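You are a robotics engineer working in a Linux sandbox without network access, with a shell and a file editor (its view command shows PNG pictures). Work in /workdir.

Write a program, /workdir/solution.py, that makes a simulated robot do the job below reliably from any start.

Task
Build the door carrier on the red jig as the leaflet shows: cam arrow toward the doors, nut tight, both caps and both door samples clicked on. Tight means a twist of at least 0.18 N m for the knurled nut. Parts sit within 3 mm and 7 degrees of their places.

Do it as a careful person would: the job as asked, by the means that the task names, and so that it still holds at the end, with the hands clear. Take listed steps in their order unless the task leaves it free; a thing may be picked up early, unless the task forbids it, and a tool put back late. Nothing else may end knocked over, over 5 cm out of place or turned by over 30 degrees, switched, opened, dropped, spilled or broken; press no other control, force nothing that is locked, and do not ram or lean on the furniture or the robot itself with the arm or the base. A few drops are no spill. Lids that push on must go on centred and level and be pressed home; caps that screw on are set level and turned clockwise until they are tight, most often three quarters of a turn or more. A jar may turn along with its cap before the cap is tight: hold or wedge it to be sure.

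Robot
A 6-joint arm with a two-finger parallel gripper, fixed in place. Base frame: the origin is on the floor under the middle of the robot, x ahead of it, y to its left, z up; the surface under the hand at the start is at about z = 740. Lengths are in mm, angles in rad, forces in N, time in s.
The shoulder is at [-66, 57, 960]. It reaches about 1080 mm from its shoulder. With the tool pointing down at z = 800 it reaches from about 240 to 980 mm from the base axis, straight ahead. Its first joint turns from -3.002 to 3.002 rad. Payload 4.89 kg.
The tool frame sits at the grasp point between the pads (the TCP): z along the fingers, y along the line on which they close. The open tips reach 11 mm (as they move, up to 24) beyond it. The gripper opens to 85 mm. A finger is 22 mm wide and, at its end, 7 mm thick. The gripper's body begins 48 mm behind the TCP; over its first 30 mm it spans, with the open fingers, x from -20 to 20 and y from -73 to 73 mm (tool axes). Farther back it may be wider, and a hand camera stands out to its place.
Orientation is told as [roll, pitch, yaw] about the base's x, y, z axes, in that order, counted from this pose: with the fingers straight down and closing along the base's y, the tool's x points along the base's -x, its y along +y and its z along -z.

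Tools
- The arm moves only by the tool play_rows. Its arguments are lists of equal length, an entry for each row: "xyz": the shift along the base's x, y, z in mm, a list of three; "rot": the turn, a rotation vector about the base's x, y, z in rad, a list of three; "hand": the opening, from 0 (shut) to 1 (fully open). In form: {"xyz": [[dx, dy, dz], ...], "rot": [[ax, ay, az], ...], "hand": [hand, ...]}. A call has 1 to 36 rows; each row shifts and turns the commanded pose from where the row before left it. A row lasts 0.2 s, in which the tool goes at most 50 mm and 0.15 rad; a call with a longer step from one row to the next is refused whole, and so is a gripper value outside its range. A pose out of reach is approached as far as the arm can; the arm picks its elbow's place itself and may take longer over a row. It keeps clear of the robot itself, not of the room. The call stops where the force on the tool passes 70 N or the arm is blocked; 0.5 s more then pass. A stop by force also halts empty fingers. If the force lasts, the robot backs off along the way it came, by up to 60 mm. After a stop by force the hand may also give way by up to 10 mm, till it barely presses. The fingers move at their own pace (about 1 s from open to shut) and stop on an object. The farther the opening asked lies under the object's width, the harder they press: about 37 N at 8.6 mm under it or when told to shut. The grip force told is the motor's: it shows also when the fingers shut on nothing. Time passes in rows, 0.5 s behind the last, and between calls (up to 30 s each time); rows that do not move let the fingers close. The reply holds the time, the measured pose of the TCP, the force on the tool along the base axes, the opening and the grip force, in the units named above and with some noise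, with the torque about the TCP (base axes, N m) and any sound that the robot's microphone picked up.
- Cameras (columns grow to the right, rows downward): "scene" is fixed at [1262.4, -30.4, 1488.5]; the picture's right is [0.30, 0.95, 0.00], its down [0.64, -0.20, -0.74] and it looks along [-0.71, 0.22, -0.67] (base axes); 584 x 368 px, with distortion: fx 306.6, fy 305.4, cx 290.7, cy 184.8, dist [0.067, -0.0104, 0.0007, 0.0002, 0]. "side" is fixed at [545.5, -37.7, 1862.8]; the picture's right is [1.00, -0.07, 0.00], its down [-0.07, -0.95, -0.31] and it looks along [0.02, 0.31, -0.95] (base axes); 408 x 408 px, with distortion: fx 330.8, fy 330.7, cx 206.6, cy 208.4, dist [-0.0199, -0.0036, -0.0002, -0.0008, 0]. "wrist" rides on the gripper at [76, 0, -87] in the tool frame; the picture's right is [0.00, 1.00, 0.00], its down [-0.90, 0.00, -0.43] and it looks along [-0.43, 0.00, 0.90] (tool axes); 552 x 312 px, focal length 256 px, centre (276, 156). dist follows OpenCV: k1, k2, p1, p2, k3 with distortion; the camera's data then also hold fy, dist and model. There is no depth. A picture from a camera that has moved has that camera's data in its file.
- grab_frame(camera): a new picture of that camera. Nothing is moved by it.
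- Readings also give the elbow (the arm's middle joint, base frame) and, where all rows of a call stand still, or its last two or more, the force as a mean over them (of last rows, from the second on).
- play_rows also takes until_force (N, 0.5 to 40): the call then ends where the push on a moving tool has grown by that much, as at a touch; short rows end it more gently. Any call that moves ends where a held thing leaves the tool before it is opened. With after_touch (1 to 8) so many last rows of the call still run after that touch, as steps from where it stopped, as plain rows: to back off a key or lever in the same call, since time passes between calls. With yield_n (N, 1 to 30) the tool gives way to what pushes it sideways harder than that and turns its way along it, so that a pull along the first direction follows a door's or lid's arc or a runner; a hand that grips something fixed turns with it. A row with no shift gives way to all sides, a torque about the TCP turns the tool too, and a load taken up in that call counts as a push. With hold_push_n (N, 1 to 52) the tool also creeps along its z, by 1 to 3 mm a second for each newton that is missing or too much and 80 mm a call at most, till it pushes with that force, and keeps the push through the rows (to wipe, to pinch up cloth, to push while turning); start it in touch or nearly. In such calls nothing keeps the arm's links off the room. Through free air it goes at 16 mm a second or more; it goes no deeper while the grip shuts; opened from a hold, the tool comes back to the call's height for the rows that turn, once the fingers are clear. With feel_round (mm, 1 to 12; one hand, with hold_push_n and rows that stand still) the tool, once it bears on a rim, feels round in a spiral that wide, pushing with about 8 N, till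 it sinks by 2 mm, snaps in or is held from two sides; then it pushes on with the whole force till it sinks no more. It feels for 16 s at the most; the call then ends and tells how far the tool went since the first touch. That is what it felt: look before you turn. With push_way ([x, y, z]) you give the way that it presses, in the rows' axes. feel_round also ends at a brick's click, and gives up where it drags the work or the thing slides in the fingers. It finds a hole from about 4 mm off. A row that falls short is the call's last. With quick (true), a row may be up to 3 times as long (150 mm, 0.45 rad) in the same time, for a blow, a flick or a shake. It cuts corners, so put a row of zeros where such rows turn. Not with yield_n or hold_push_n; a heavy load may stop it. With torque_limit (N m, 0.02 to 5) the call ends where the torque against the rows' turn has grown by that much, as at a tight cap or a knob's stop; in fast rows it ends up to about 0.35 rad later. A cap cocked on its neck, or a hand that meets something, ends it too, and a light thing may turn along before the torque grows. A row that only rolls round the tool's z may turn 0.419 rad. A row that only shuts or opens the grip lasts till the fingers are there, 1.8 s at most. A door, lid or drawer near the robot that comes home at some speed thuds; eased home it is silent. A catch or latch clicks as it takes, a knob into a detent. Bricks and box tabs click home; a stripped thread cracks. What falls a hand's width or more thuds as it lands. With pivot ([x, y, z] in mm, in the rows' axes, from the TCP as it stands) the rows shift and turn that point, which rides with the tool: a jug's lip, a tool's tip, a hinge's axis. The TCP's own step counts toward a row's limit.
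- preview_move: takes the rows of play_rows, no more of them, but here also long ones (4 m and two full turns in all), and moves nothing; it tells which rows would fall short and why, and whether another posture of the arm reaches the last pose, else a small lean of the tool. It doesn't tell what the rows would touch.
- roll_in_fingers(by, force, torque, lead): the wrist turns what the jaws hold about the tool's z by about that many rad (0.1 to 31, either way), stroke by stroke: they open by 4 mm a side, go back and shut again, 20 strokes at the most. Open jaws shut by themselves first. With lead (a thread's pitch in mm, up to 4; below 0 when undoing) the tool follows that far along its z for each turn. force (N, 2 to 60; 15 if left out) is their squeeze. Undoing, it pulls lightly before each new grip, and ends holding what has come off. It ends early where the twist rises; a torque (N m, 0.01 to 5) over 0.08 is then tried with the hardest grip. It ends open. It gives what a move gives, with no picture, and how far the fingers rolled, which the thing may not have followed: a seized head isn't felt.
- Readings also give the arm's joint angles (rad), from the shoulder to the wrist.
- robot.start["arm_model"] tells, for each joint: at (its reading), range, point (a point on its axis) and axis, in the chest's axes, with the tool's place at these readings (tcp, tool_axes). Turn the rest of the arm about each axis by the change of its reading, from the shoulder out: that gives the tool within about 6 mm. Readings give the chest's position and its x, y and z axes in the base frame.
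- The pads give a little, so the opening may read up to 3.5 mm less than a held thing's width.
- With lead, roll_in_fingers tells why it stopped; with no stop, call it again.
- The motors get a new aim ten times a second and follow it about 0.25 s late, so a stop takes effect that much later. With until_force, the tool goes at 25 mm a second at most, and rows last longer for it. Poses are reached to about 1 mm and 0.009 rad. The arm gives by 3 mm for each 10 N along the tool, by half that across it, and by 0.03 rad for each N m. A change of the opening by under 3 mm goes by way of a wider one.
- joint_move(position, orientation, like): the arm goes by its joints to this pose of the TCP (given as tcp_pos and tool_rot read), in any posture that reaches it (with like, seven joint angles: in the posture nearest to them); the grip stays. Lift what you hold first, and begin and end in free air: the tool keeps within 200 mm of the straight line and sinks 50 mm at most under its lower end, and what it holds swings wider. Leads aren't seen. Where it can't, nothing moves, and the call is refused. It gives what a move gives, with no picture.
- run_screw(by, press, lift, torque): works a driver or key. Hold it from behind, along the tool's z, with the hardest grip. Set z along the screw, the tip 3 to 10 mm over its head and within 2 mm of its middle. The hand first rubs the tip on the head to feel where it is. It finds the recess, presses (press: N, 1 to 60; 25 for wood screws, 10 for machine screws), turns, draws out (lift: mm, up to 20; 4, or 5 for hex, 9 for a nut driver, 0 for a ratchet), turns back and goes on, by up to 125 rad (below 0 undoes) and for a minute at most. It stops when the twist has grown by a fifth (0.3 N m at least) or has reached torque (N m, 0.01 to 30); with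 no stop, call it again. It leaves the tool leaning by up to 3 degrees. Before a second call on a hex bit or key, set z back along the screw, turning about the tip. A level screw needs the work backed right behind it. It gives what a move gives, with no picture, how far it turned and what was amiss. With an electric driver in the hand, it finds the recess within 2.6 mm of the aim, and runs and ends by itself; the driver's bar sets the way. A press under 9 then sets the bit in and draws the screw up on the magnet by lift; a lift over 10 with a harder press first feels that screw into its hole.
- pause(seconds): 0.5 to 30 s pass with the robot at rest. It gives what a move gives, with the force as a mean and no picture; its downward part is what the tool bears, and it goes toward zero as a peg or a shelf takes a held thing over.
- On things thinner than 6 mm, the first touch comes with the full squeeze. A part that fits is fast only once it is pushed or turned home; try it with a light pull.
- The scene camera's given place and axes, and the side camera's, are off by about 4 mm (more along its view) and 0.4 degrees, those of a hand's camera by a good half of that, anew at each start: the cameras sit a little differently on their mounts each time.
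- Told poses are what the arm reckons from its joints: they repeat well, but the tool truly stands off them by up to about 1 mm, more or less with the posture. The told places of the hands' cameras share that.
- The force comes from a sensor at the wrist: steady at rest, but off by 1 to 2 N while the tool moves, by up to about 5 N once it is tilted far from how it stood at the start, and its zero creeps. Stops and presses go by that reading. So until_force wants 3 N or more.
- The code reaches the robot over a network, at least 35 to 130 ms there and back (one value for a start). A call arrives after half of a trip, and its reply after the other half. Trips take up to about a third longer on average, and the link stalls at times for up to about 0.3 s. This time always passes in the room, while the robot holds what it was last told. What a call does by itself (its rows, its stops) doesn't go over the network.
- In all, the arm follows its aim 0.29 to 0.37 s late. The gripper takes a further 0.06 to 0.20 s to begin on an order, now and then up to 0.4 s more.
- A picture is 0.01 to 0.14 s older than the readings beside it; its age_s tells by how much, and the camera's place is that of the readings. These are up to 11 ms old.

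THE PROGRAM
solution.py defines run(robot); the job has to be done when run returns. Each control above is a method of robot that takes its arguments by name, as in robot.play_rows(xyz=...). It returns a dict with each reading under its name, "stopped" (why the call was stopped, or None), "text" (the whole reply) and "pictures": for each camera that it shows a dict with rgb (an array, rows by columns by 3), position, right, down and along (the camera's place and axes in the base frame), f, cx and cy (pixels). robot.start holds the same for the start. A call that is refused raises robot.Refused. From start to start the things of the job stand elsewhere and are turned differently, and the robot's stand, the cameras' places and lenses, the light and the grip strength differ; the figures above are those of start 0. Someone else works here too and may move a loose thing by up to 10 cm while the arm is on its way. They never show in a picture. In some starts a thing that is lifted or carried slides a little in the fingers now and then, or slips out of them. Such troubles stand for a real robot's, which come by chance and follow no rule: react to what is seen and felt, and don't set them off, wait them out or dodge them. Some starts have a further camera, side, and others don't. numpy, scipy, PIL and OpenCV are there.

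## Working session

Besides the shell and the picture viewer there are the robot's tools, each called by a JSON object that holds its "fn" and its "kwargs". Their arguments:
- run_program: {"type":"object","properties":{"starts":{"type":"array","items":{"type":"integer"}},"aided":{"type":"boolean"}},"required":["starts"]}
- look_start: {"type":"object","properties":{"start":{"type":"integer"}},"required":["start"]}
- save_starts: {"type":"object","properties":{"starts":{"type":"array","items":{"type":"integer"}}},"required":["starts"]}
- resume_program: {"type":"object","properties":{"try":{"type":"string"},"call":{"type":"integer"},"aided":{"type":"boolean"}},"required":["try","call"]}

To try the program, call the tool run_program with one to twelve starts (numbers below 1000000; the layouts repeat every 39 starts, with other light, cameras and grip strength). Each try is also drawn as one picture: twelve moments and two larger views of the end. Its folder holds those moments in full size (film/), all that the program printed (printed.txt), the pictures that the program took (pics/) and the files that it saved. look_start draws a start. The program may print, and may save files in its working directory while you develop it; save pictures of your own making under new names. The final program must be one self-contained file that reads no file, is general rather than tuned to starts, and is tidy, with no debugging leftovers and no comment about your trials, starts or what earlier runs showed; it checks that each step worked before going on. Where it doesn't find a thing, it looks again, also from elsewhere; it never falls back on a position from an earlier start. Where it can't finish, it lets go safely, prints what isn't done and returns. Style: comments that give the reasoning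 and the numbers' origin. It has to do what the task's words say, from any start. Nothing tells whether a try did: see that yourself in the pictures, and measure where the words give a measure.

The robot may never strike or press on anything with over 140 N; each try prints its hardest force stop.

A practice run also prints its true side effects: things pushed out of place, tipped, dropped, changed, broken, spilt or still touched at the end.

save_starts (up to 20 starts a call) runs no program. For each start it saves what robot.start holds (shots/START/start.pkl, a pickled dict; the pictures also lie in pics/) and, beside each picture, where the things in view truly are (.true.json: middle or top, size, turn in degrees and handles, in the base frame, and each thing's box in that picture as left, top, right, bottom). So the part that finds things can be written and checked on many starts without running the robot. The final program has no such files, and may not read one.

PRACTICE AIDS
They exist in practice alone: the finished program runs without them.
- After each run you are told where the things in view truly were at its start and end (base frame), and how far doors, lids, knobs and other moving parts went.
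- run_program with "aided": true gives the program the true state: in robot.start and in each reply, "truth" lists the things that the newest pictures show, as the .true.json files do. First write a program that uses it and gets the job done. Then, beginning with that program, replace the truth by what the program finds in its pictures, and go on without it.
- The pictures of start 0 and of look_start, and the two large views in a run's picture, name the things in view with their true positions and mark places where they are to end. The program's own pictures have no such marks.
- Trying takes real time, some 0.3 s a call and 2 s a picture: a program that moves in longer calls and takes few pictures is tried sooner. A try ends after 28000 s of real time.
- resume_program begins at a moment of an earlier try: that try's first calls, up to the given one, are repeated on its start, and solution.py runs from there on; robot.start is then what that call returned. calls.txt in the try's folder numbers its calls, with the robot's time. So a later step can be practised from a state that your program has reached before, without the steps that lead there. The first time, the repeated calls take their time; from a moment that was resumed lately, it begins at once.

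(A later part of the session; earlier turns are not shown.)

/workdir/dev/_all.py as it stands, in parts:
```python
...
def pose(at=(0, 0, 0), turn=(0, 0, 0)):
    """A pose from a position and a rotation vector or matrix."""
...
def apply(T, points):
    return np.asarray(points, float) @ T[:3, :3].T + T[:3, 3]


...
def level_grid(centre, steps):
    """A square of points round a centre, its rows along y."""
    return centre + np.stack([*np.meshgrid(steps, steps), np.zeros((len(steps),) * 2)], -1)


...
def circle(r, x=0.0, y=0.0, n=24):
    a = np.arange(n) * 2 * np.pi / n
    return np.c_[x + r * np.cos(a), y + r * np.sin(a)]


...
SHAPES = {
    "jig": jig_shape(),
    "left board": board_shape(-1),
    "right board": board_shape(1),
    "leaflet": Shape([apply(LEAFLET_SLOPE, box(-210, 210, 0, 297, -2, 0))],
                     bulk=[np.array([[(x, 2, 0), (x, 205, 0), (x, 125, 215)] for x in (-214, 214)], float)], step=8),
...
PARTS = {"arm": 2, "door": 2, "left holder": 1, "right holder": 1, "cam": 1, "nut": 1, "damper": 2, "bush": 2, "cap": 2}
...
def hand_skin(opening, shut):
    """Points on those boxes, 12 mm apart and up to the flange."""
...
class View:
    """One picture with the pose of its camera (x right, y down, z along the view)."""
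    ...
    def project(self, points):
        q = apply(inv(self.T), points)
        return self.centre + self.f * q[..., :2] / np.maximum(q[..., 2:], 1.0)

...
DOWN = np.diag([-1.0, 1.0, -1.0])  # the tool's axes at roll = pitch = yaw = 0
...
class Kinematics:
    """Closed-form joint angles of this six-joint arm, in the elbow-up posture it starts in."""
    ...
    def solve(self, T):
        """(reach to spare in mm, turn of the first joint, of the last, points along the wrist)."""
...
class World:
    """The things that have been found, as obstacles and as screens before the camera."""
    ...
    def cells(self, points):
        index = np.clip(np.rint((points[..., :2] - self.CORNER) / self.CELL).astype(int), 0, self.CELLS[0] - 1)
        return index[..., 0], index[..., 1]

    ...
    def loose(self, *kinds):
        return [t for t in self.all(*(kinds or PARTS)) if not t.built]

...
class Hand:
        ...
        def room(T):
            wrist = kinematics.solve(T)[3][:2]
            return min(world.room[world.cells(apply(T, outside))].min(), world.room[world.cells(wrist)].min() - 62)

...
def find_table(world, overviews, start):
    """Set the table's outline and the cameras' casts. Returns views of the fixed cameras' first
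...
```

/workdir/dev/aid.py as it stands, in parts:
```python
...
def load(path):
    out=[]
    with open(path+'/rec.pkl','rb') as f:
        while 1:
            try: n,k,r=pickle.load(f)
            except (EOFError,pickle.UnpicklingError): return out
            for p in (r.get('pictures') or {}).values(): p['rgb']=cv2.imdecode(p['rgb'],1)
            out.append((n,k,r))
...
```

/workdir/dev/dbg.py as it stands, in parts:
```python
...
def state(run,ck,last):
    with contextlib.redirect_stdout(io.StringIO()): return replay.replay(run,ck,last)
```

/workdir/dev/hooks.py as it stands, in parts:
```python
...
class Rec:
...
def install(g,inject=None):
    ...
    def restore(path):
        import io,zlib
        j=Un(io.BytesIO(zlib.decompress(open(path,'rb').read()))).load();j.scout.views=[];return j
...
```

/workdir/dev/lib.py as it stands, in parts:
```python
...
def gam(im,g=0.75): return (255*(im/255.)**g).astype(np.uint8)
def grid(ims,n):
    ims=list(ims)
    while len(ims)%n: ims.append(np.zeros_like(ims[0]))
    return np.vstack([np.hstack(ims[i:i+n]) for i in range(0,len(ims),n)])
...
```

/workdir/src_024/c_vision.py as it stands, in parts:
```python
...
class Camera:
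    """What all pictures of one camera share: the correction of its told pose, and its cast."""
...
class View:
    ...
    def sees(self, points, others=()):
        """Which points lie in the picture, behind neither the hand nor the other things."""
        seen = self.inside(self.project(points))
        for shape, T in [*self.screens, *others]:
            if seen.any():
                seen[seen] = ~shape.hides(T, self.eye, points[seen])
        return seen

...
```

```bash
cd /workdir/runs; grep -n -B14 -A8 "force on the tool passed" 027_start171/log.txt | cut -c1-170; echo; grep -n "SEATED\|>>" 027_start163/log.txt | cut -c1-150; cat ../dev/calls.py
```

```text
40-48 132/34   spot bush 1
41-50 138/34   spot bush 1
42-52 144/34   spot bush 1
43-54 150/35   spot bush 1
44-56 155/35   spot bush 1 [472.0 943.0 740.0]
45-59 166/36   locate bush 1 0.84 0.08 lead 9.00 level 2 tilt 0.00 [471.7 942.6 740.0] 
46-61 172/37   locate bush 2 0.82 0.38 lead 9.00 level 2 tilt 0.00 [471.6 942.6 740.0] 
47-61 172/38   spot cap 17 [167.0 513.0 740.0] [240.0 1072.0 740.0] [-74.0 759.0 740.0] [-53.0 780.0 740.0]
48-63 178/39   locate cap 1 0.88 0.56 lead 2.96 level 2 tilt 0.00 [167.2 512.3 740.0] 
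49-65 181/40   locate cap 2 0.87 0.60 lead 3.36 level 2 tilt 0.00 [167.2 512.3 740.0] 
50-65 181/41   spot cap 17 [240.0 1072.0 740.0] [-74.0 759.0 740.0] [34.0 867.0 740.0] [-53.0 780.0 740.0]
51-67 188/42   locate cap 1 0.33 0.47 lead 1.05 level 0 tilt 41.96 [263.6 1072.2 745.9] 
52-69 193/43   locate cap 1 0.37 0.48 lead 2.61 level 0 tilt 134.93 [-54.6 767.8 756.0] 
53-71 196/44   locate cap 2 0.29 0.55 lead 1.01 level 0 tilt 135.05 [-54.4 768.3 756.1] 
54:72 196/44    ! play_rows None stopped in row 6: the force on the tool passed its limit at 70 N (the readings are from after the stop); the c
55:72 199/44 >> search for the parts: the hand was stopped on its way: stopped in row 6: the force on the tool passed its limit at 70 N (the readings are from after the s
56-72 199/44 STOCK
57-75 204/44   locate cap 1 0.37 0.44 lead 2.33 level 0 tilt 48.83 [44.4 854.3 745.8] 
58-77 207/45   locate cap 2 0.33 0.53 lead 1.12 level 0 tilt 133.63 [31.9 855.7 755.7] 
59-79 213/46   spot cap 1 [-75.0 755.0 740.0] [68.0 897.0 740.0]
60-81 219/46   locate cap 1 0.19 0.52 lead 1.06 level 0 tilt 142.57 [-72.5 751.5 756.0] 
61-83 222/47   locate cap 2 0.07 0.45 lead 1.43 level 2 tilt 0.00 [-76.2 754.8 740.0] 
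62-85 225/48   locate cap 1 0.39 0.46 lead 2.73 level 0 tilt 47.66 [83.4 893.6 745.6] 
63-87 228/49   locate cap 2 0.35 0.54 lead 1.29 level 0 tilt 135.08 [71.8 895.1 755.9] 

61:75 173/43 SEATED right arm True 2 [-0.4 0.3 0.0 -0.0 -0.0 -0.2] 
62:75 173/43 >> right arm: on
79:96 213/45 SEATED left arm True 2 [0.9 -0.6 0.0 -0.0 -0.0 -0.1] 
80:96 213/45 >> left arm: on
100:120 254/48 SEATED right damper True 2 [0.1 0.1 0.0 -0.0 -0.0 -0.1] 
101:120 254/48 >> right damper: on
122:146 303/52 SEATED left damper False 2 [-2.6 1.7 5.4 2.9 4.5 0.3] 
128:148 310/52 SEATED left damper False 2 [-3.0 2.5 4.9 7.2 6.2 -0.7] 
134:150 313/52 SEATED left damper False 2 [-2.4 3.0 4.3 5.8 5.1 -1.9] 
135:150 313/52 >> left damper: the damper is not seen in its seat
196:266 590/118 SEATED left damper True 2 [-0.6 -0.3 0.0 0.0 0.0 0.0] 
197:266 590/118 >> left damper: on
212:286 631/121 SEATED cam True 2 [0.2 0.1 0.0 0.0 0.0 0.2] 
213:286 631/121 >> cam: on
239:336 911/136 SEATED nut True 2 [-0.2 -0.2 0.0 0.0 0.0 -0.0] 
240:336 911/136 >> nut: on
258:355 961/138 SEATED right bush True 2 [-0.1 -1.1 0.0 0.0 0.0 -0.0] 
259:355 961/138 >> right bush: on
276:374 1000/140 SEATED left bush True 2 [-0.0 -0.5 0.0 0.0 0.0 0.0] 
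277:374 1000/140 >> left bush: on
294:396 1063/142 SEATED right holder False 2 [-4.4 -2.9 0.4 0.1 -0.3 1.1] 
301:398 1070/142 SEATED right holder True 2 [-2.0 -0.4 0.0 0.0 0.0 1.1] 
302:398 1070/142 >> right holder: on
318:420 1114/144 SEATED left holder True 2 [-1.2 -0.2 0.0 0.0 0.0 0.6] 
319:420 1114/144 >> left holder: on
343:444 1157/146 SEATED right cap True 2 [-0.1 -1.3 0.0 0.0 0.0 -0.0] 
344:444 1157/146 >> right cap: on
362:463 1195/148 SEATED left cap True 2 [-0.6 -0.1 0.0 0.0 0.0 0.0] 
363:463 1195/148 >> left cap: on
380:482 1240/150 SEATED right door True 2 [0.0 -1.0 0.0 0.0 0.0 1.1] 
381:482 1240/150 >> right door: on
399:502 1284/152 SEATED left door True 2 [-0.1 0.1 0.0 0.0 0.0 -0.0] 
400:502 1284/152 >> left door: on
407:506 1295/152 SEATED right damper True 2 [-0.4 -0.0 0.0 0.0 0.0 -0.4] 
414:510 1303/153 SEATED left damper True 2 [-0.6 -0.6 0.0 0.0 0.0 0.4] 
415:510 1303/153 >> The door carrier is built.
"""calls.py RUN first last: the recorded calls"""
import pickle,sys,numpy as np,glob
run=sorted(glob.glob('/workdir/runs/'+sys.argv[1]+'*'))[0];a,b=map(int,sys.argv[2:4])
f=open(run+'/rec.pkl','rb');n=0
while n<=b:
    try: name,k,r=pickle.load(f)
    except EOFError: break
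    if n>=a:
        if name=='grab_frame': print(n,name)
        else:
            kk={x:v for x,v in k.items() if x not in('xyz','rot','hand')}
            if 'xyz' in k: kk.update(rows=len(k['xyz']),sum=np.sum(k['xyz'],0).round(1).tolist(),hand=round(k['hand'][-1]*85,1))
            print(n,name,kk,'t',r.get('time'),r['tcp_pos'],r['tool_rot'],'F',r['contact_force'],'M',r['moment'],'o',r['opening'],r.get('heard') or '',(r['stopped'] or '')[:90])
            if len(sys.argv)>4: print('     ',r['text'][:int(sys.argv[4])])
    n+=1
```

View /workdir/runs/027_start163/film.png

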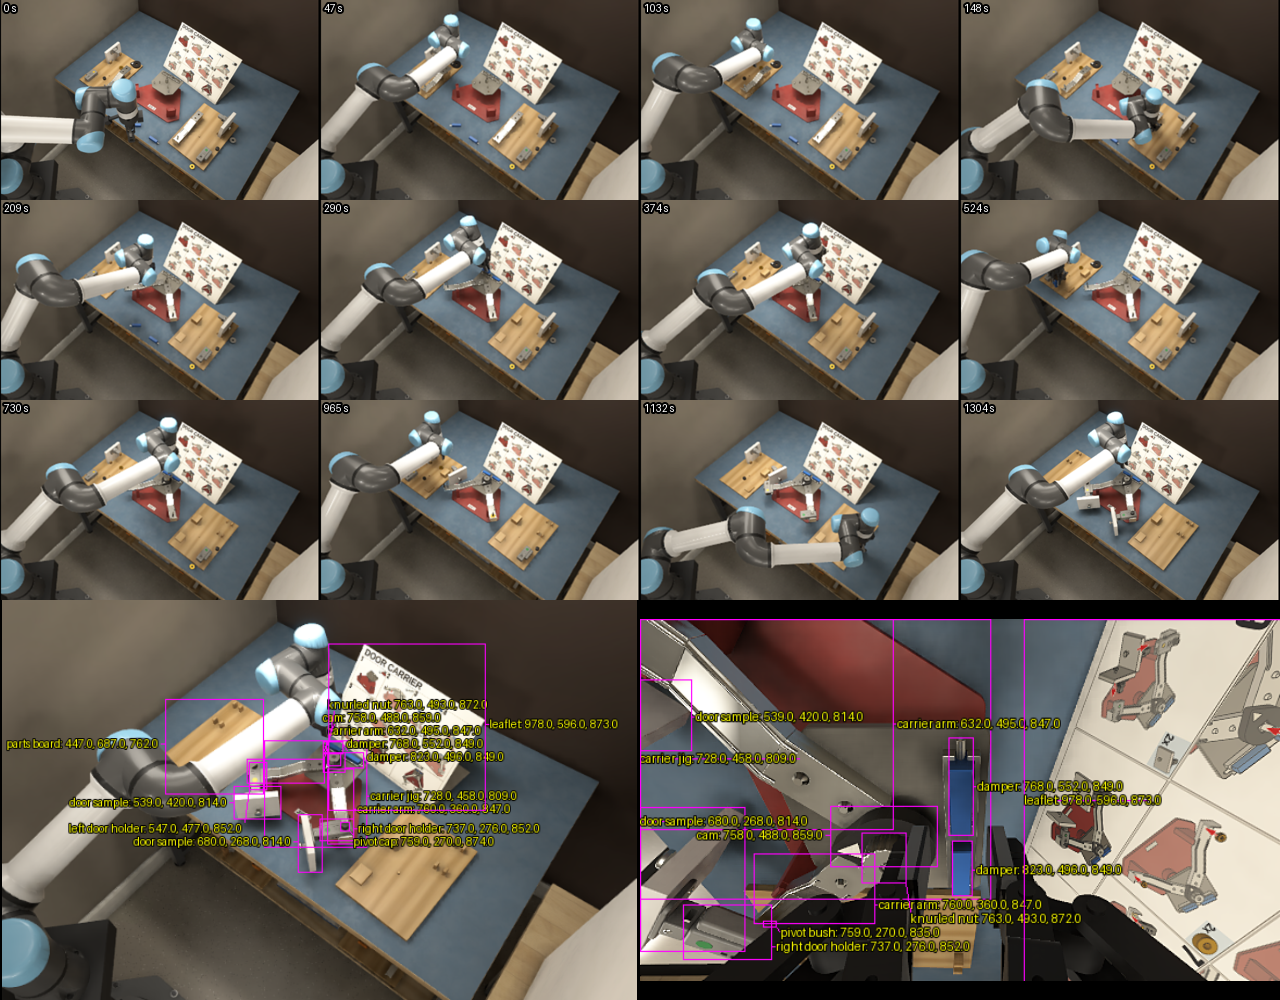

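```bash
cd /workdir/dev; export OMP_NUM_THREADS=1 OPENBLAS_NUM_THREADS=1; python calls.py 027_start171 66 74; sed -n 1,39p ../runs/027_start171/log.txt | cut -c1-140 | tail -28; sed -n 64,100p ../runs/027_start171/log.txt | cut -c1-140; cat replay.py; cat dbg.py | head -40; ls ../runs/027_start171/ck
```

```text
66 play_rows {'rows': 19, 'sum': [72.5, 492.1, 21.2], 'hand': 85.0} t 188.3 [238.4, 998.9, 818.3] [-0.003, -0.632, 1.569] F [-0.8, 0.6, -0.2] M [-0.04, -0.11, -0.11] o 85.3  
67 grab_frame
68 play_rows {'rows': 11, 'sum': [-296.2, -263.1, -9.3], 'hand': 85.0} t 192.6 [-58.7, 736.8, 809.3] [0.0, -0.426, 2.354] F [-0.5, 0.8, 0.3] M [-0.15, -0.04, 0.01] o 85.3  
69 grab_frame
70 play_rows {'rows': 6, 'sum': [14.4, 19.2, -8.6], 'hand': 85.0} t 195.9 [-44.3, 755.5, 800.3] [-0.003, -0.426, 2.745] F [-0.9, 1.0, 0.2] M [-0.15, -0.07, 0.05] o 85.3  
71 grab_frame
72 play_rows {'rows': 6, 'sum': [86.6, 101.6, 12.5], 'hand': 85.0} t 198.9 [14.2, 819.8, 809.0] [0.0, -0.293, 2.751] F [1.5, -3.1, 1.4] M [0.15, 0.1, -0.04] o 85.3  stopped in row 6: the force on the tool passed its limit at 70 N (the readings are from af
73 play_rows {'rows': 5, 'sum': [0.0, 0.0, 131.0], 'hand': 85.0} t 200.5 [14.3, 819.4, 938.8] [0.005, -0.291, 2.747] F [3.0, -3.5, -2.4] M [0.22, 0.27, 0.01] o 85.3  
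74 play_rows {'rows': 13, 'sum': [42.8, 37.2, -131.6], 'hand': 85.0} t 203.8 [56.3, 856.8, 807.4] [0.007, -0.422, 2.749] F [-0.4, 0.5, 0.4] M [-0.12, -0.02, 0.05] o 85.3  
16 40/9   refit survey door 0.71 679 [0.4 0.2 0.0 0.0 0.0 -0.1] 
16 40/9   refit survey left holder 0.51 998 [-1.1 2.1 0.0 0.0 0.0 0.3] 
18 44/10   refit survey right board 0.78 486 [0.5 0.0 0.0 0.0 0.0 -0.1] 
18 44/10   refit survey arm 0.70 1103 [-0.5 1.0 0.0 0.0 0.0 0.1] 
18 44/10   refit survey door 0.72 625 [-0.1 0.4 0.0 0.0 0.0 -0.3] 
18 44/10   refit survey right holder 0.52 872 [-0.5 0.7 0.0 0.0 0.0 -0.0] 
18 44/10   refit survey leaflet 0.90 271 [6.8 -3.8 0.0 0.0 0.0 -0.1] 
18 44/10 ===== search for the parts
18 44/12   spot cam 9 [126.0 787.0 740.0]
20 52/13   locate cam 1 0.83 0.63 lead 1.76 level 2 tilt 0.00 [125.5 786.6 740.0] 
22 56/15   locate cam 2 0.84 0.71 lead 1.79 level 2 tilt 0.00 [125.4 786.7 740.0] 
22 56/16   spot nut 9 [693.0 384.0 740.0]
24 64/17   locate nut 1 0.74 0.59 lead 2.92 level 2 tilt 0.00 [692.5 383.9 740.0] 
26 67/18   locate nut 2 0.72 0.65 lead 9.00 level 2 tilt 0.00 [692.4 384.1 740.0] 
26 67/19   spot damper 9 [617.0 95.0 752.0] [252.0 839.0 740.0]
28 73/21   locate damper 1 0.76 0.46 lead 1.15 level 2 tilt 0.00 [617.9 95.2 752.0] 
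30 76/23   locate damper 2 0.74 0.64 lead 1.93 level 2 tilt 0.00 [617.9 95.4 752.0] 
30 76/24   spot damper 9 [252.0 839.0 740.0]
32 86/26   locate damper 1 0.62 0.62 lead 1.24 level 2 tilt 0.00 [250.9 838.4 740.0] 
34 94/29   locate damper 2 0.57 0.73 lead 1.69 level 2 tilt 0.00 [251.3 838.0 740.0] 
34 94/29   spot bush 9 [602.0 259.0 740.0] [456.0 890.0 740.0]
36 103/30   locate bush 1 0.85 0.59 lead 3.40 level 2 tilt 0.00 [601.8 259.3 740.0] 
38 107/31   locate bush 2 0.85 0.67 lead 9.00 level 2 tilt 0.00 [601.9 259.4 740.0] 
38 107/31   spot bush 9 [456.0 890.0 740.0]
40 114/32   locate bush 1 0.05 0.00 lead 0.00 level 0 tilt 0.16 [455.8 889.5 740.2] 
42 121/33   spot bush 1
44 126/33   spot bush 1
46 128/34   spot bush 1
89 235/50   spot cap 1 [-67.0 764.0 740.0]
91 238/50   spot cap 1
93 246/50   spot cap 1
95 253/51   spot cap 1
97 257/51   spot cap 1
99 260/51   spot cap 1
101 265/52   spot cap 1
103 269/52   spot cap 1
105 277/53   spot cap 1 [652.0 160.0 752.0]
107 280/53   locate cap 1 0.84 0.47 lead 2.34 level 2 tilt 0.00 [652.2 159.5 752.0] 
109 283/54   locate cap 2 0.76 0.49 lead 1.93 level 2 tilt 0.00 [652.1 159.6 752.0] 
109 283/54 ===== right arm
109 283/57 PICK arm cost 0.42 lean [0.0 0.1] w 36.00 [90.0 0.0 4.5] open 49.00 to fetch [481.9 311.6 844.3]
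112 292/57   refit take_hold arm 0.77 265 [0.8 0.4 -0.0 0.0 0.0 -0.1] 
118 301/57   refit take_hold arm 0.80 142 [-0.2 0.0 0.9 0.3 -0.4 0.2] 
118 301/57   held 36.00 [0.4 0.2 0.2 0.0 -0.6 -0.3]
122 310/58   refit check_grip arm 0.23 142 [0.1 0.0 -0.0 0.0 -0.0 0.1] 
122 310/58   refit check_grip arm 0.76 143 [0.2 -1.0 0.2 2.1 0.0 -0.2] 
122 310/58   refit check_grip arm 0.78 143 [0.2 -1.0 0.3 2.3 0.0 -0.2] 
122 310/58   refit <genexpr> jig 0.81 210 [-0.0 0.2 0.0 0.0 0.0 0.0] 
122 310/58   refit <genexpr> jig 0.82 210 [-0.2 0.4 0.0 0.0 -0.0 0.1] 
127 318/58   touch push_home [-0.0 0.0 -24.0] True [0.0 -0.1 -1.6]
127 318/58 INSERTED right arm True short 0.65 off [-0.2 -0.3 0.7]  F [0.0 -0.1 -1.6]
132 325/58   refit seated arm 0.67 676 [0.6 0.4 -4.8 -0.4 -0.5 -0.4] 
132 325/58   refit seated arm 0.66 676 [0.4 0.0 0.2 -0.1 -0.2 -0.3] 
132 325/58   refit seated arm 0.66 676 [0.3 -0.1 0.2 -0.1 0.0 -0.2] 
132 325/58 SEATED right arm True 2 [0.3 -0.1 0.0 -0.1 -0.0 -0.2] 
132 325/58 >> right arm: on
132 325/58 ===== left arm
132 325/59 PICK arm cost 0.39 lean [0.0 0.1] w 36.00 [90.0 0.0 4.5] open 49.00 to fetch [351.3 441.2 844.5]
135 331/59   refit take_hold arm 0.72 266 [-0.0 0.1 -0.0 0.0 0.0 -0.0] 
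139 338/59   refit take_hold arm 0.83 138 [0.7 0.6 1.4 0.6 -0.6 0.0] 
139 338/59   held 36.00 [-0.6 0.1 -2.1 0.2 -0.8 -0.1]
143 347/60   refit check_grip arm 0.82 138 [0.1 -0.1 0.2 0.0 -0.0 0.0] 
143 347/60   refit check_grip arm 0.84 138 [0.0 0.0 0.8 0.0 -0.4 0.0] 
143 347/60   refit check_grip arm 0.86 138 [0.0 -0.1 0.8 0.0 -0.4 0.0] 
143 347/60   refit <genexpr> jig 0.81 189 [0.1 -0.8 0.0 -0.0 0.0 0.0] 
"""run the present source against a recording: replay.py RUN [checkpoint call] [last call]"""
import lib,hooks
from aid import *
class End(Exception): pass
class Replay:
    class Refused(Exception): pass
    def __init__(s,d,n=0,last=10**9): s.L=load(d);s.start=s.L[0][2];s.n=n;s.last=last
    def __getattr__(s,name):
        def f(**k):
            s.n+=1
            if s.n>=len(s.L) or s.n>s.last: raise End('end')
            if s.L[s.n][0]!=name: raise End('diverged at %d'%s.n)
            return s.L[s.n][2]
        return f
def replay(d,n=0,last=10**9):
    d=sorted(glob.glob('/workdir/runs/'+d+'*'))[0];g=lib.__dict__
    if n: g['RESUME']=d+'/ck/%d.pkl'%n
    hooks.install(g);hooks.Job=None
    import io;os.chdir('/tmp');r=Replay(d,n,last)
    _R=hooks.Rec.__init__
    def init(s,*a): _R(s,*a);s.n=n
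    hooks.Rec.__init__=init
    try: g['run'](r,False)
    except End as e: print(e)
    return hooks.S.job
if __name__=='__main__': replay(sys.argv[1],*map(int,sys.argv[2:]))
import sys,lib,replay,io,contextlib,hooks
from lib import *
def state(run,ck,last):
    with contextlib.redirect_stdout(io.StringIO()): return replay.replay(run,ck,last)
0.pkl
109.pkl
132.pkl
152.pkl
173.pkl
18.pkl
194.pkl
214.pkl
239.pkl
257.pkl
300.pkl
319.pkl
361.pkl
381.pkl
403.pkl
427.pkl
447.pkl
451.pkl
```

View /workdir/runs/027_start171/film.png

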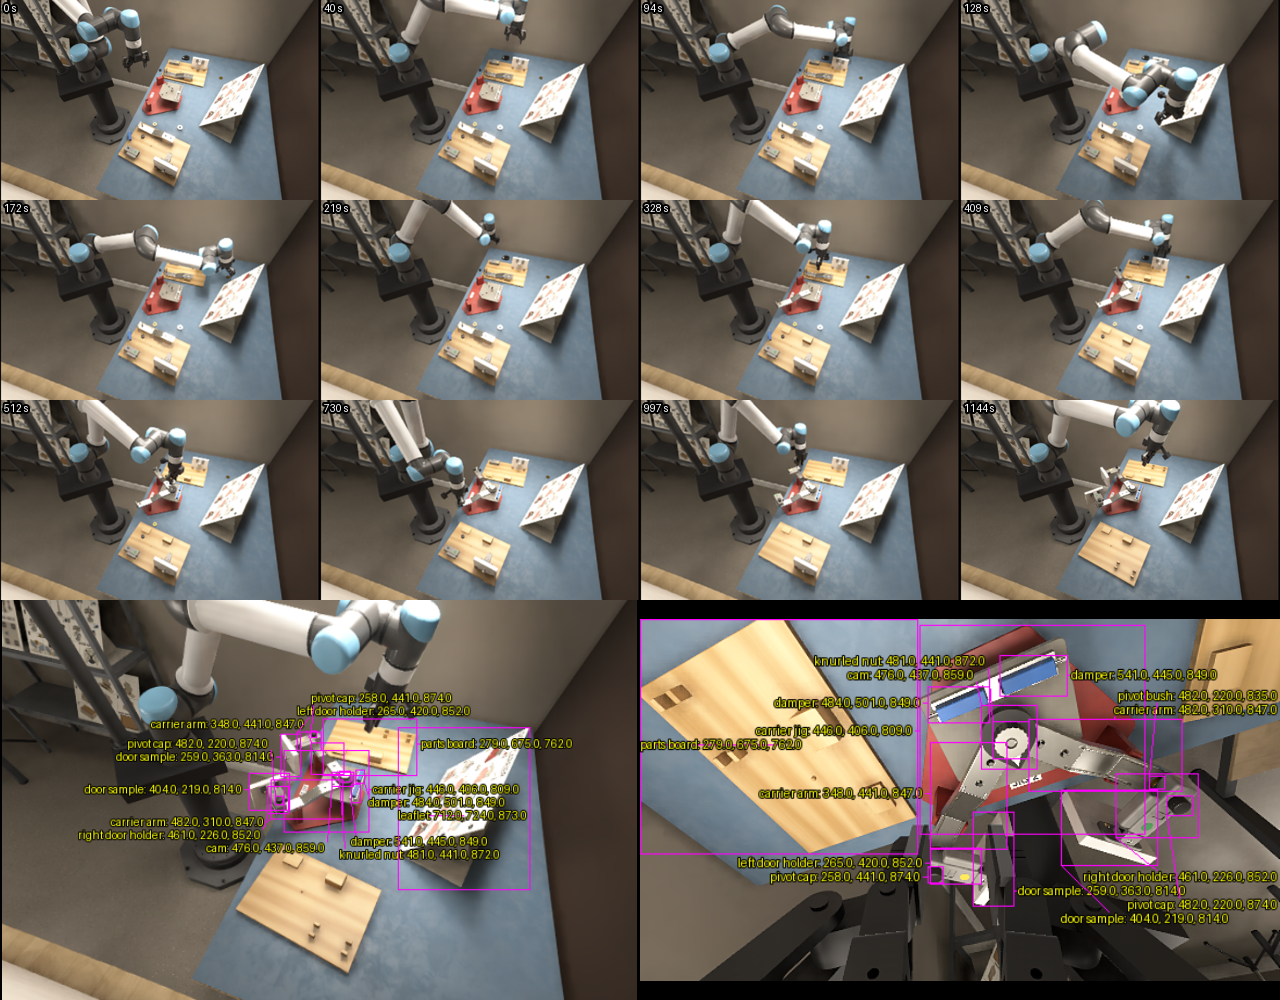

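```bash
cd /workdir/dev; export OMP_NUM_THREADS=1 OPENBLAS_NUM_THREADS=1; cat > e_.py <<'E'
from dbg import *
import aid
j=state('027_start171',18,18);W=j.world;H=j.hand
L=aid.load('/workdir/runs/027_start171')
for n in (68,70,72,74):
    r=L[n][2];T=pose(r['tcp_pos'],Rotation.from_euler('xyz',r['tool_rot']).as_matrix()@DOWN)
    p=apply(T,hand_skin(85,85));c=W.cells(p);i=W.top[c].argmin()
    print(n,'least top',W.top[c].min(),'room',W.room[c].min(),p[i].round(),'wrist',W.top[W.cells(W.kinematics.solve(T)[3][:2])])
print(L[72][2]['text'][:400]);print(np.round(L[72][1]['xyz']),np.round(L[72][1]['rot'],2))
edge=W.CORNER+W.CELL*np.argwhere((W.top>0)&(W.top<=5));edge=np.c_[edge,np.full(len(edge),740)]
ims=[]
for pic in [L[n][2]['pictures']['wrist'] for n in (71,75,2,6)]:
    v=View(pic,H.camera,85);im=gam(pic['rgb'][:,:,::-1],.55).copy()
    e=edge[(edge-v.eye)@np.array(pic['along'])>20]
    for u,w in v.project(e):
        if 0<=u<552 and 0<=w<312: cv2.circle(im,(int(u),int(w)),1,(0,255,0),-1)
    ims.append(im)
cv2.imwrite('/tmp/a.png',grid(ims,2))
E
python e_.py
```

```text
68 least top -62.999992 room 30.0 [-108.  681.  859.] wrist [ 14. -63.]
70 least top -35.0 room 35.984497 [-73. 687. 840.] wrist [77. -7.]
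72 least top -5.0 room 20.0 [ -9. 856. 899.] wrist [105.  70.]
74 least top 10.984499 room 35.984497 [ 62. 908. 802.] wrist [136.98 133.  ]
time: 198.9
tcp_pos: [14.2, 819.8, 809.0]
tool_rot: [0.0, -0.293, 2.751]
contact_force: [1.5, -3.1, 1.4]
moment: [0.15, 0.1, -0.04]
opening: 85.3
finger_force: 0.0
joint angles: [1.377, 0.913, 0.0, 1.148, 2.122, 1.283, -1.365]
elbow: [118.0, 331.0, 1220.0]
joints allow a turn about the tool's z of: [4.363, -1.571]
chest position: [0.1, -0.2, 959.9]
chest axes: [[1.0, 0.0, 0.0], [0.0, 1.0, 0.0001],
[[ 0.  0.  1.]
 [ 0.  0.  0.]
 [29. 34.  4.]
 [29. 34.  4.]
 [29. 34.  3.]
 [ 0.  0.  0.]] [[ 0.    0.    0.  ]
 [ 0.    0.    0.  ]
 [-0.03 -0.06 -0.  ]
 [-0.03 -0.06  0.  ]
 [-0.03 -0.06 -0.  ]
 [ 0.    0.    0.  ]]
```

View /tmp/a.png

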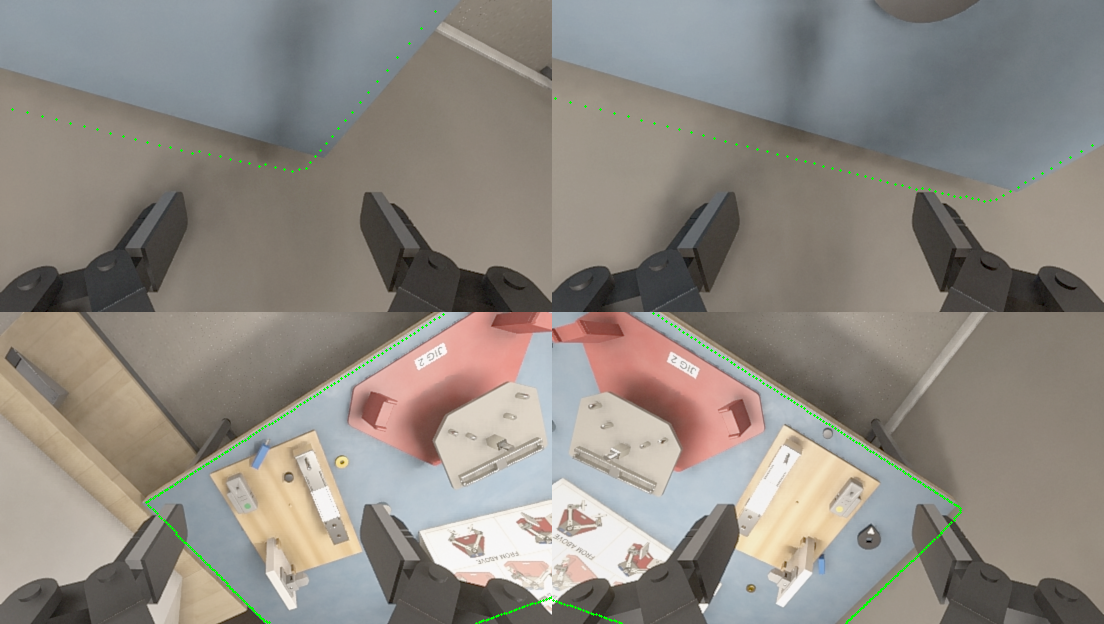

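```bash
cd /workdir/dev; export OMP_NUM_THREADS=1 OPENBLAS_NUM_THREADS=1; cat > e_.py <<'E'
import lib,hooks
from aid import *
hooks.install(lib.__dict__);hooks.S.robot=None
ims=[]
for d in sorted(glob.glob('/workdir/runs/02[37]_*')):
    ck=sorted(glob.glob(d+'/ck/*.pkl'),key=lambda p:int(os.path.basename(p)[:-4]))
    j=lib.restore(ck[2]);W=j.world
    P=W.CORNER+W.CELL*np.argwhere(W.top>0)
    (c,(a,b),ang)=cv2.minAreaRect(P.astype(np.float32))
    parts=W.loose();rm=[(W.room[W.cells(t.middle)]-25,t.kind) for t in parts]
    print(d[-12:],'size',sorted(np.round([a,b])),'ang %.1f'%ang,'fill %.3f'%(len(P)*25/a/b),'nearest',[(round(float(r)),k) for r,k in sorted(rm)[:2]])
Ws=pickle.load(open('worlds.pkl','rb'));W=World(None)
print([min((round(float(room[W.cells(apply(T,SHAPES[k].middle))])-25)) for k,T,l in th if k in PARTS) for th,top,room in Ws.values()])
E
python e_.py
```

```text
023_start110 size [np.float64(827.0), np.float64(1245.0)] ang 45.0 fill 0.973 nearest [(147, 'nut'), (200, 'left holder')]
023_start111 size [np.float64(813.0), np.float64(1259.0)] ang 45.0 fill 0.986 nearest [(151, 'damper'), (161, 'damper')]
023_start113 size [np.float64(834.0), np.float64(1237.0)] ang 45.0 fill 0.970 nearest [(207, 'right holder'), (226, 'left holder')]
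023_start114 size [np.float64(870.0), np.float64(1237.0)] ang 45.0 fill 0.962 nearest [(144, 'nut'), (186, 'left holder')]
023_start117 size [np.float64(820.0), np.float64(1245.0)] ang 45.0 fill 0.981 nearest [(98, 'bush'), (144, 'nut')]
023_start118 size [np.float64(834.0), np.float64(1259.0)] ang 45.0 fill 0.981 nearest [(147, 'damper'), (161, 'damper')]
027_start163 size [np.float64(856.0), np.float64(1266.0)] ang 45.0 fill 0.978 nearest [(154, 'nut'), (193, 'left holder')]
027_start168 size [np.float64(1645.0), np.float64(1655.0)] ang 90.0 fill 0.786 nearest [(133, 'cap'), (221, 'right holder')]
027_start171 size [np.float64(834.0), np.float64(1266.0)] ang 45.0 fill 0.987 nearest [(117, 'cam'), (170, 'damper')]
027_start172 size [np.float64(830.0), np.float64(1240.0)] ang 90.0 fill 0.998 nearest [(125, 'bush'), (135, 'bush')]
027_start174 size [np.float64(827.0), np.float64(1259.0)] ang 45.0 fill 0.983 nearest [(133, 'damper'), (140, 'cam')]
027_start175 size [np.float64(834.0), np.float64(1245.0)] ang 45.0 fill 0.988 nearest [(137, 'damper'), (161, 'damper')]
027_start178 size [np.float64(841.0), np.float64(1237.0)] ang 45.0 fill 0.961 nearest [(106, 'cam'), (140, 'cap')]
027_start189 size [np.float64(799.0), np.float64(1252.0)] ang 45.0 fill 0.975 nearest [(151, 'damper'), (165, 'damper')]
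027_start190 size [np.float64(832.0), np.float64(1240.0)] ang 45.4 fill 0.984 nearest [(154, 'nut'), (175, 'cap')]
027_start191 size [np.float64(820.0), np.float64(1230.0)] ang 45.0 fill 0.996 nearest [(203, 'right holder'), (224, 'left holder')]
027_start192 size [np.float64(834.0), np.float64(1245.0)] ang 45.0 fill 0.992 nearest [(151, 'nut'), (181, 'left holder')]
027_start194 size [np.float64(813.0), np.float64(1245.0)] ang 45.0 fill 0.950 nearest [(140, 'cap'), (158, 'cap')]
[91, 130, 126, 133, 140, 137, 112, 105, 95, 112, 102, 130, 88, 147, 200, 81, 125, 105, 105, 144, 137, 119, 81, 130, 126, 144, 112, 137, 170, 116, 200, 116, 112, 133, 148, 189, 109, 151, 123]
```

```bash
cd /workdir/dev; export OMP_NUM_THREADS=1 OPENBLAS_NUM_THREADS=1; cat > tabeval.py <<'E'
"""table outline on recorded runs: mask and hull from above"""
import lib
from aid import *
def first(d,n=7):
    out=[]
    with open(d+'/rec.pkl','rb') as f:
        for _ in range(n):
            nme,k,r=pickle.load(f)
            for p in (r.get('pictures') or {}).values(): p['rgb']=cv2.imdecode(p['rgb'],1)
            out.append((nme,k,r))
    return out
def outline(d):
    L=first(d);st=L[0][2];W=World(Kinematics(st));cam=Camera()
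    views=[View(r['pictures']['wrist'],cam,85.) for n,k,r in L[1:] if n=='grab_frame']
    got={};so=W.set_outline
    def s(p,*a,**k): got['p']=p;so(p,*a,**k)
    W.set_outline=s
    fixed=find_table(W,views,st)
    return W,views,fixed,got.get('p'),st
def picture(W,views,fixed,p):
    pts=level_grid(np.r_[W.kinematics.foot[:2],740],np.arange(-1500,1500,6.))
    ims=[]
    for group in (views,*[[f] for f in fixed]):
        im=np.zeros((*pts.shape[:2],3),np.uint8)
        for v in group:
            m=cv2.remap(v.rgb,v.project(pts).astype(np.float32),None,cv2.INTER_LINEAR)*v.sees(pts.reshape(-1,3)).reshape(*pts.shape[:2],1);im=np.where(m.any(2,keepdims=True),m,im)
        im=gam(im[:,:,::-1],.6).copy();t=W.top[W.cells(pts)];im[(t>0)&(t<=8)]=(0,255,0)
        ij=np.rint((p[:,:2]-pts[0,0,:2])/6).astype(int).clip(0,499);im[ij[:,1],ij[:,0]]=(0,0,255)
        ims.append(im[::-1][:400,150:])
    return ims
if __name__=='__main__':
    ims=[]
    for a in sys.argv[1:]: ims+=picture(*outline(glob.glob('/workdir/runs/'+a)[0])[:4])
    cv2.imwrite('/tmp/a.png',grid(ims,3))
E
python tabeval.py 027_start168 027_start171; sed -n 1,130p ../src/c_vision.py
```

```text
# ======================================================================================
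# Pictures, and fitting a shape's edges to them
# ======================================================================================

# Colours as (log red/green, log blue/green), counted from the table's own blue, which takes
# out the light's and the camera's cast. Shadows leave these alone. Black and white are "grey".
COLOURS = {"table": [(0, 0)], "wood": [(0.33, -0.45)], "red": [(0.58, -0.16), (0.9, -0.2)],
           "blue": [(-0.16, 0.23)], "brass": [(0.38, -0.85)], "grey": [(0.18, -0.16)],
           "robot": [(-0.17, 0.03)]}


def chroma(rgb):
    logs = np.log(cv2.GaussianBlur(rgb.astype(np.float32), (0, 0), 0.7) + 8)
    return logs[..., ::2] - logs[..., 1:2]


class Camera:
    """What all pictures of one camera share: the correction of its told pose, and its cast."""

    def __init__(self):
        self.mount = np.eye(4)
        self.cast = np.array([-0.13, 0.07])  # the table in neutral light

    def learn_cast(self, seen):
        """Take the table's colour from chroma samples, of which most are the table's."""
        self.cast = np.median(seen, axis=0)
        for _ in range(4):
            off = np.linalg.norm(seen - self.cast, axis=1)
            self.cast = np.median(seen[off < off.min() + 0.07], axis=0)


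class View:
    """One picture with the pose of its camera (x right, y down, z along the view)."""

    def __init__(self, picture, camera=None, opening=None):
        self.f, self.centre = picture["f"], np.array([picture["cx"], picture["cy"]])
        rgb = np.ascontiguousarray(picture["rgb"])
        if "dist" in picture:
            lens = np.array([[self.f, 0, picture["cx"]], [0, picture["fy"], picture["cy"]], [0, 0, 1]])
            ideal = np.array([[self.f, 0, picture["cx"]], [0, self.f, picture["cy"]], [0, 0, 1]])
            rgb = cv2.undistort(rgb, lens, np.array(picture["dist"], float), None, ideal)
        self.rgb, self.camera = rgb, camera or Camera()
        axes = Rotation.from_matrix(np.array([picture[k] for k in ("right", "down", "along")]).T)
        self.told = pose(picture["position"], axes.as_matrix())
        self.screens = []  # (shape, pose) of what stands before everything else
        if opening is not None:
            self.screens.append((finger_shape(round(opening)), self.told @ inv(HAND_CAMERA)))

    def levels(self):
        return self.rgb.astype(np.float32)

    def tones(self):
        """For each of the COLOURS, and for "white" and "dark", how well each pixel matches it (0 to 1)."""
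        seen = chroma(self.rgb) - self.camera.cast.astype(np.float32)
        far = np.array([np.min([np.hypot(seen[..., 0] - a, seen[..., 1] - b) for a, b in spots], axis=0)
                        for spots in COLOURS.values()])
        share = np.exp((far.min(0) - far) / 0.025)
        tones = dict(zip(COLOURS, (share / share.sum(0)).astype(np.float16)))
        light = self.rgb.mean(2)
        tones["table"] *= self.rgb.min(2) < 215  # overexposed white has lost its cast
        tones["white"] = tones["grey"] * (light > 1.25 * np.average(light, weights=tones["table"] + 1e-4))
        tones["dark"] = tones["grey"] - tones["white"]
        return tones

    def grain(self):
        """Two maps of the edges: their strength (0 to 1) times cos and sin of twice their normal's angle."""
        smooth = cv2.GaussianBlur(self.levels, (0, 0), 1)
        dy, dx = np.gradient(smooth, axis=(0, 1))
        xx, yy, xy = ((a * b).sum(2) for a, b in ((dx, dx), (dy, dy), (dx, dy)))
        return np.array([xx - yy, 2 * xy]) / (xx + yy + (0.045 * (smooth.mean(2) + 25)) ** 2)

    @property
    def T(self):
        return self.told @ self.camera.mount

    @property
    def eye(self):
        return self.T[:3, 3]

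    def project(self, points):
        q = apply(inv(self.T), points)
        return self.centre + self.f * q[..., :2] / np.maximum(q[..., 2:], 1.0)

    def trace(self, shape, T, index):
        """Where these edge samples of a shape at T show, and their normals in the picture."""
        points = apply(T, shape.points[index])
        pixels = self.project(points)
        tangent = unit(self.project(points + 0.2 * shape.along[index] @ T[:3, :3].T) - pixels)
        return pixels, tangent[:, ::-1] * (1, -1)

    def shift(self, shape, A, B):
        """By how many px the most moved of a shape's visible edges show elsewhere at pose B than at A."""
        index = shape.visible(A, self.eye)
        index = index[self.sees(apply(A, shape.points[index]))]
        pixels, normals = self.trace(shape, A, index)
        moved = self.project(apply(B, shape.points[index])) - pixels
        return np.percentile(np.r_[0, np.abs((moved * normals).sum(1))], 95)

    def rays(self, pixels):
        p = (np.asarray(pixels, float) - self.centre) / self.f
        return np.concatenate([p, np.ones_like(p[..., :1])], -1) @ self.T[:3, :3].T

    def on_level(self, pixels, z):
        rays = self.rays(pixels)
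        return self.eye + rays * (z - self.eye[2]) / np.minimum(rays[..., 2:], -1e-3)

    def inside(self, pixels, margin=2.0):
        size = np.array(self.rgb.shape[1::-1])
        return ((pixels > margin) & (pixels < size - 1 - margin)).all(-1)

    def sees(self, points, others=()):
        """Which points lie in the picture, behind neither the hand nor the other things."""
        seen = self.inside(self.project(points))
        for shape, T in [*self.screens, *others]:
            if seen.any():
                seen[seen] = ~shape.hides(T, self.eye, points[seen])
        return seen

    def colours(self, pixels):
        p = np.asarray(pixels, np.float32)
        grid = p.reshape(-1, p.shape[-2] if p.ndim > 2 else 1, 2)
        out = cv2.remap(self.levels, grid, None, cv2.INTER_LINEAR, borderMode=cv2.BORDER_REPLICATE)
        return out.reshape(*p.shape[:-1], 3)

    def tone_at(self, colour, points):
```

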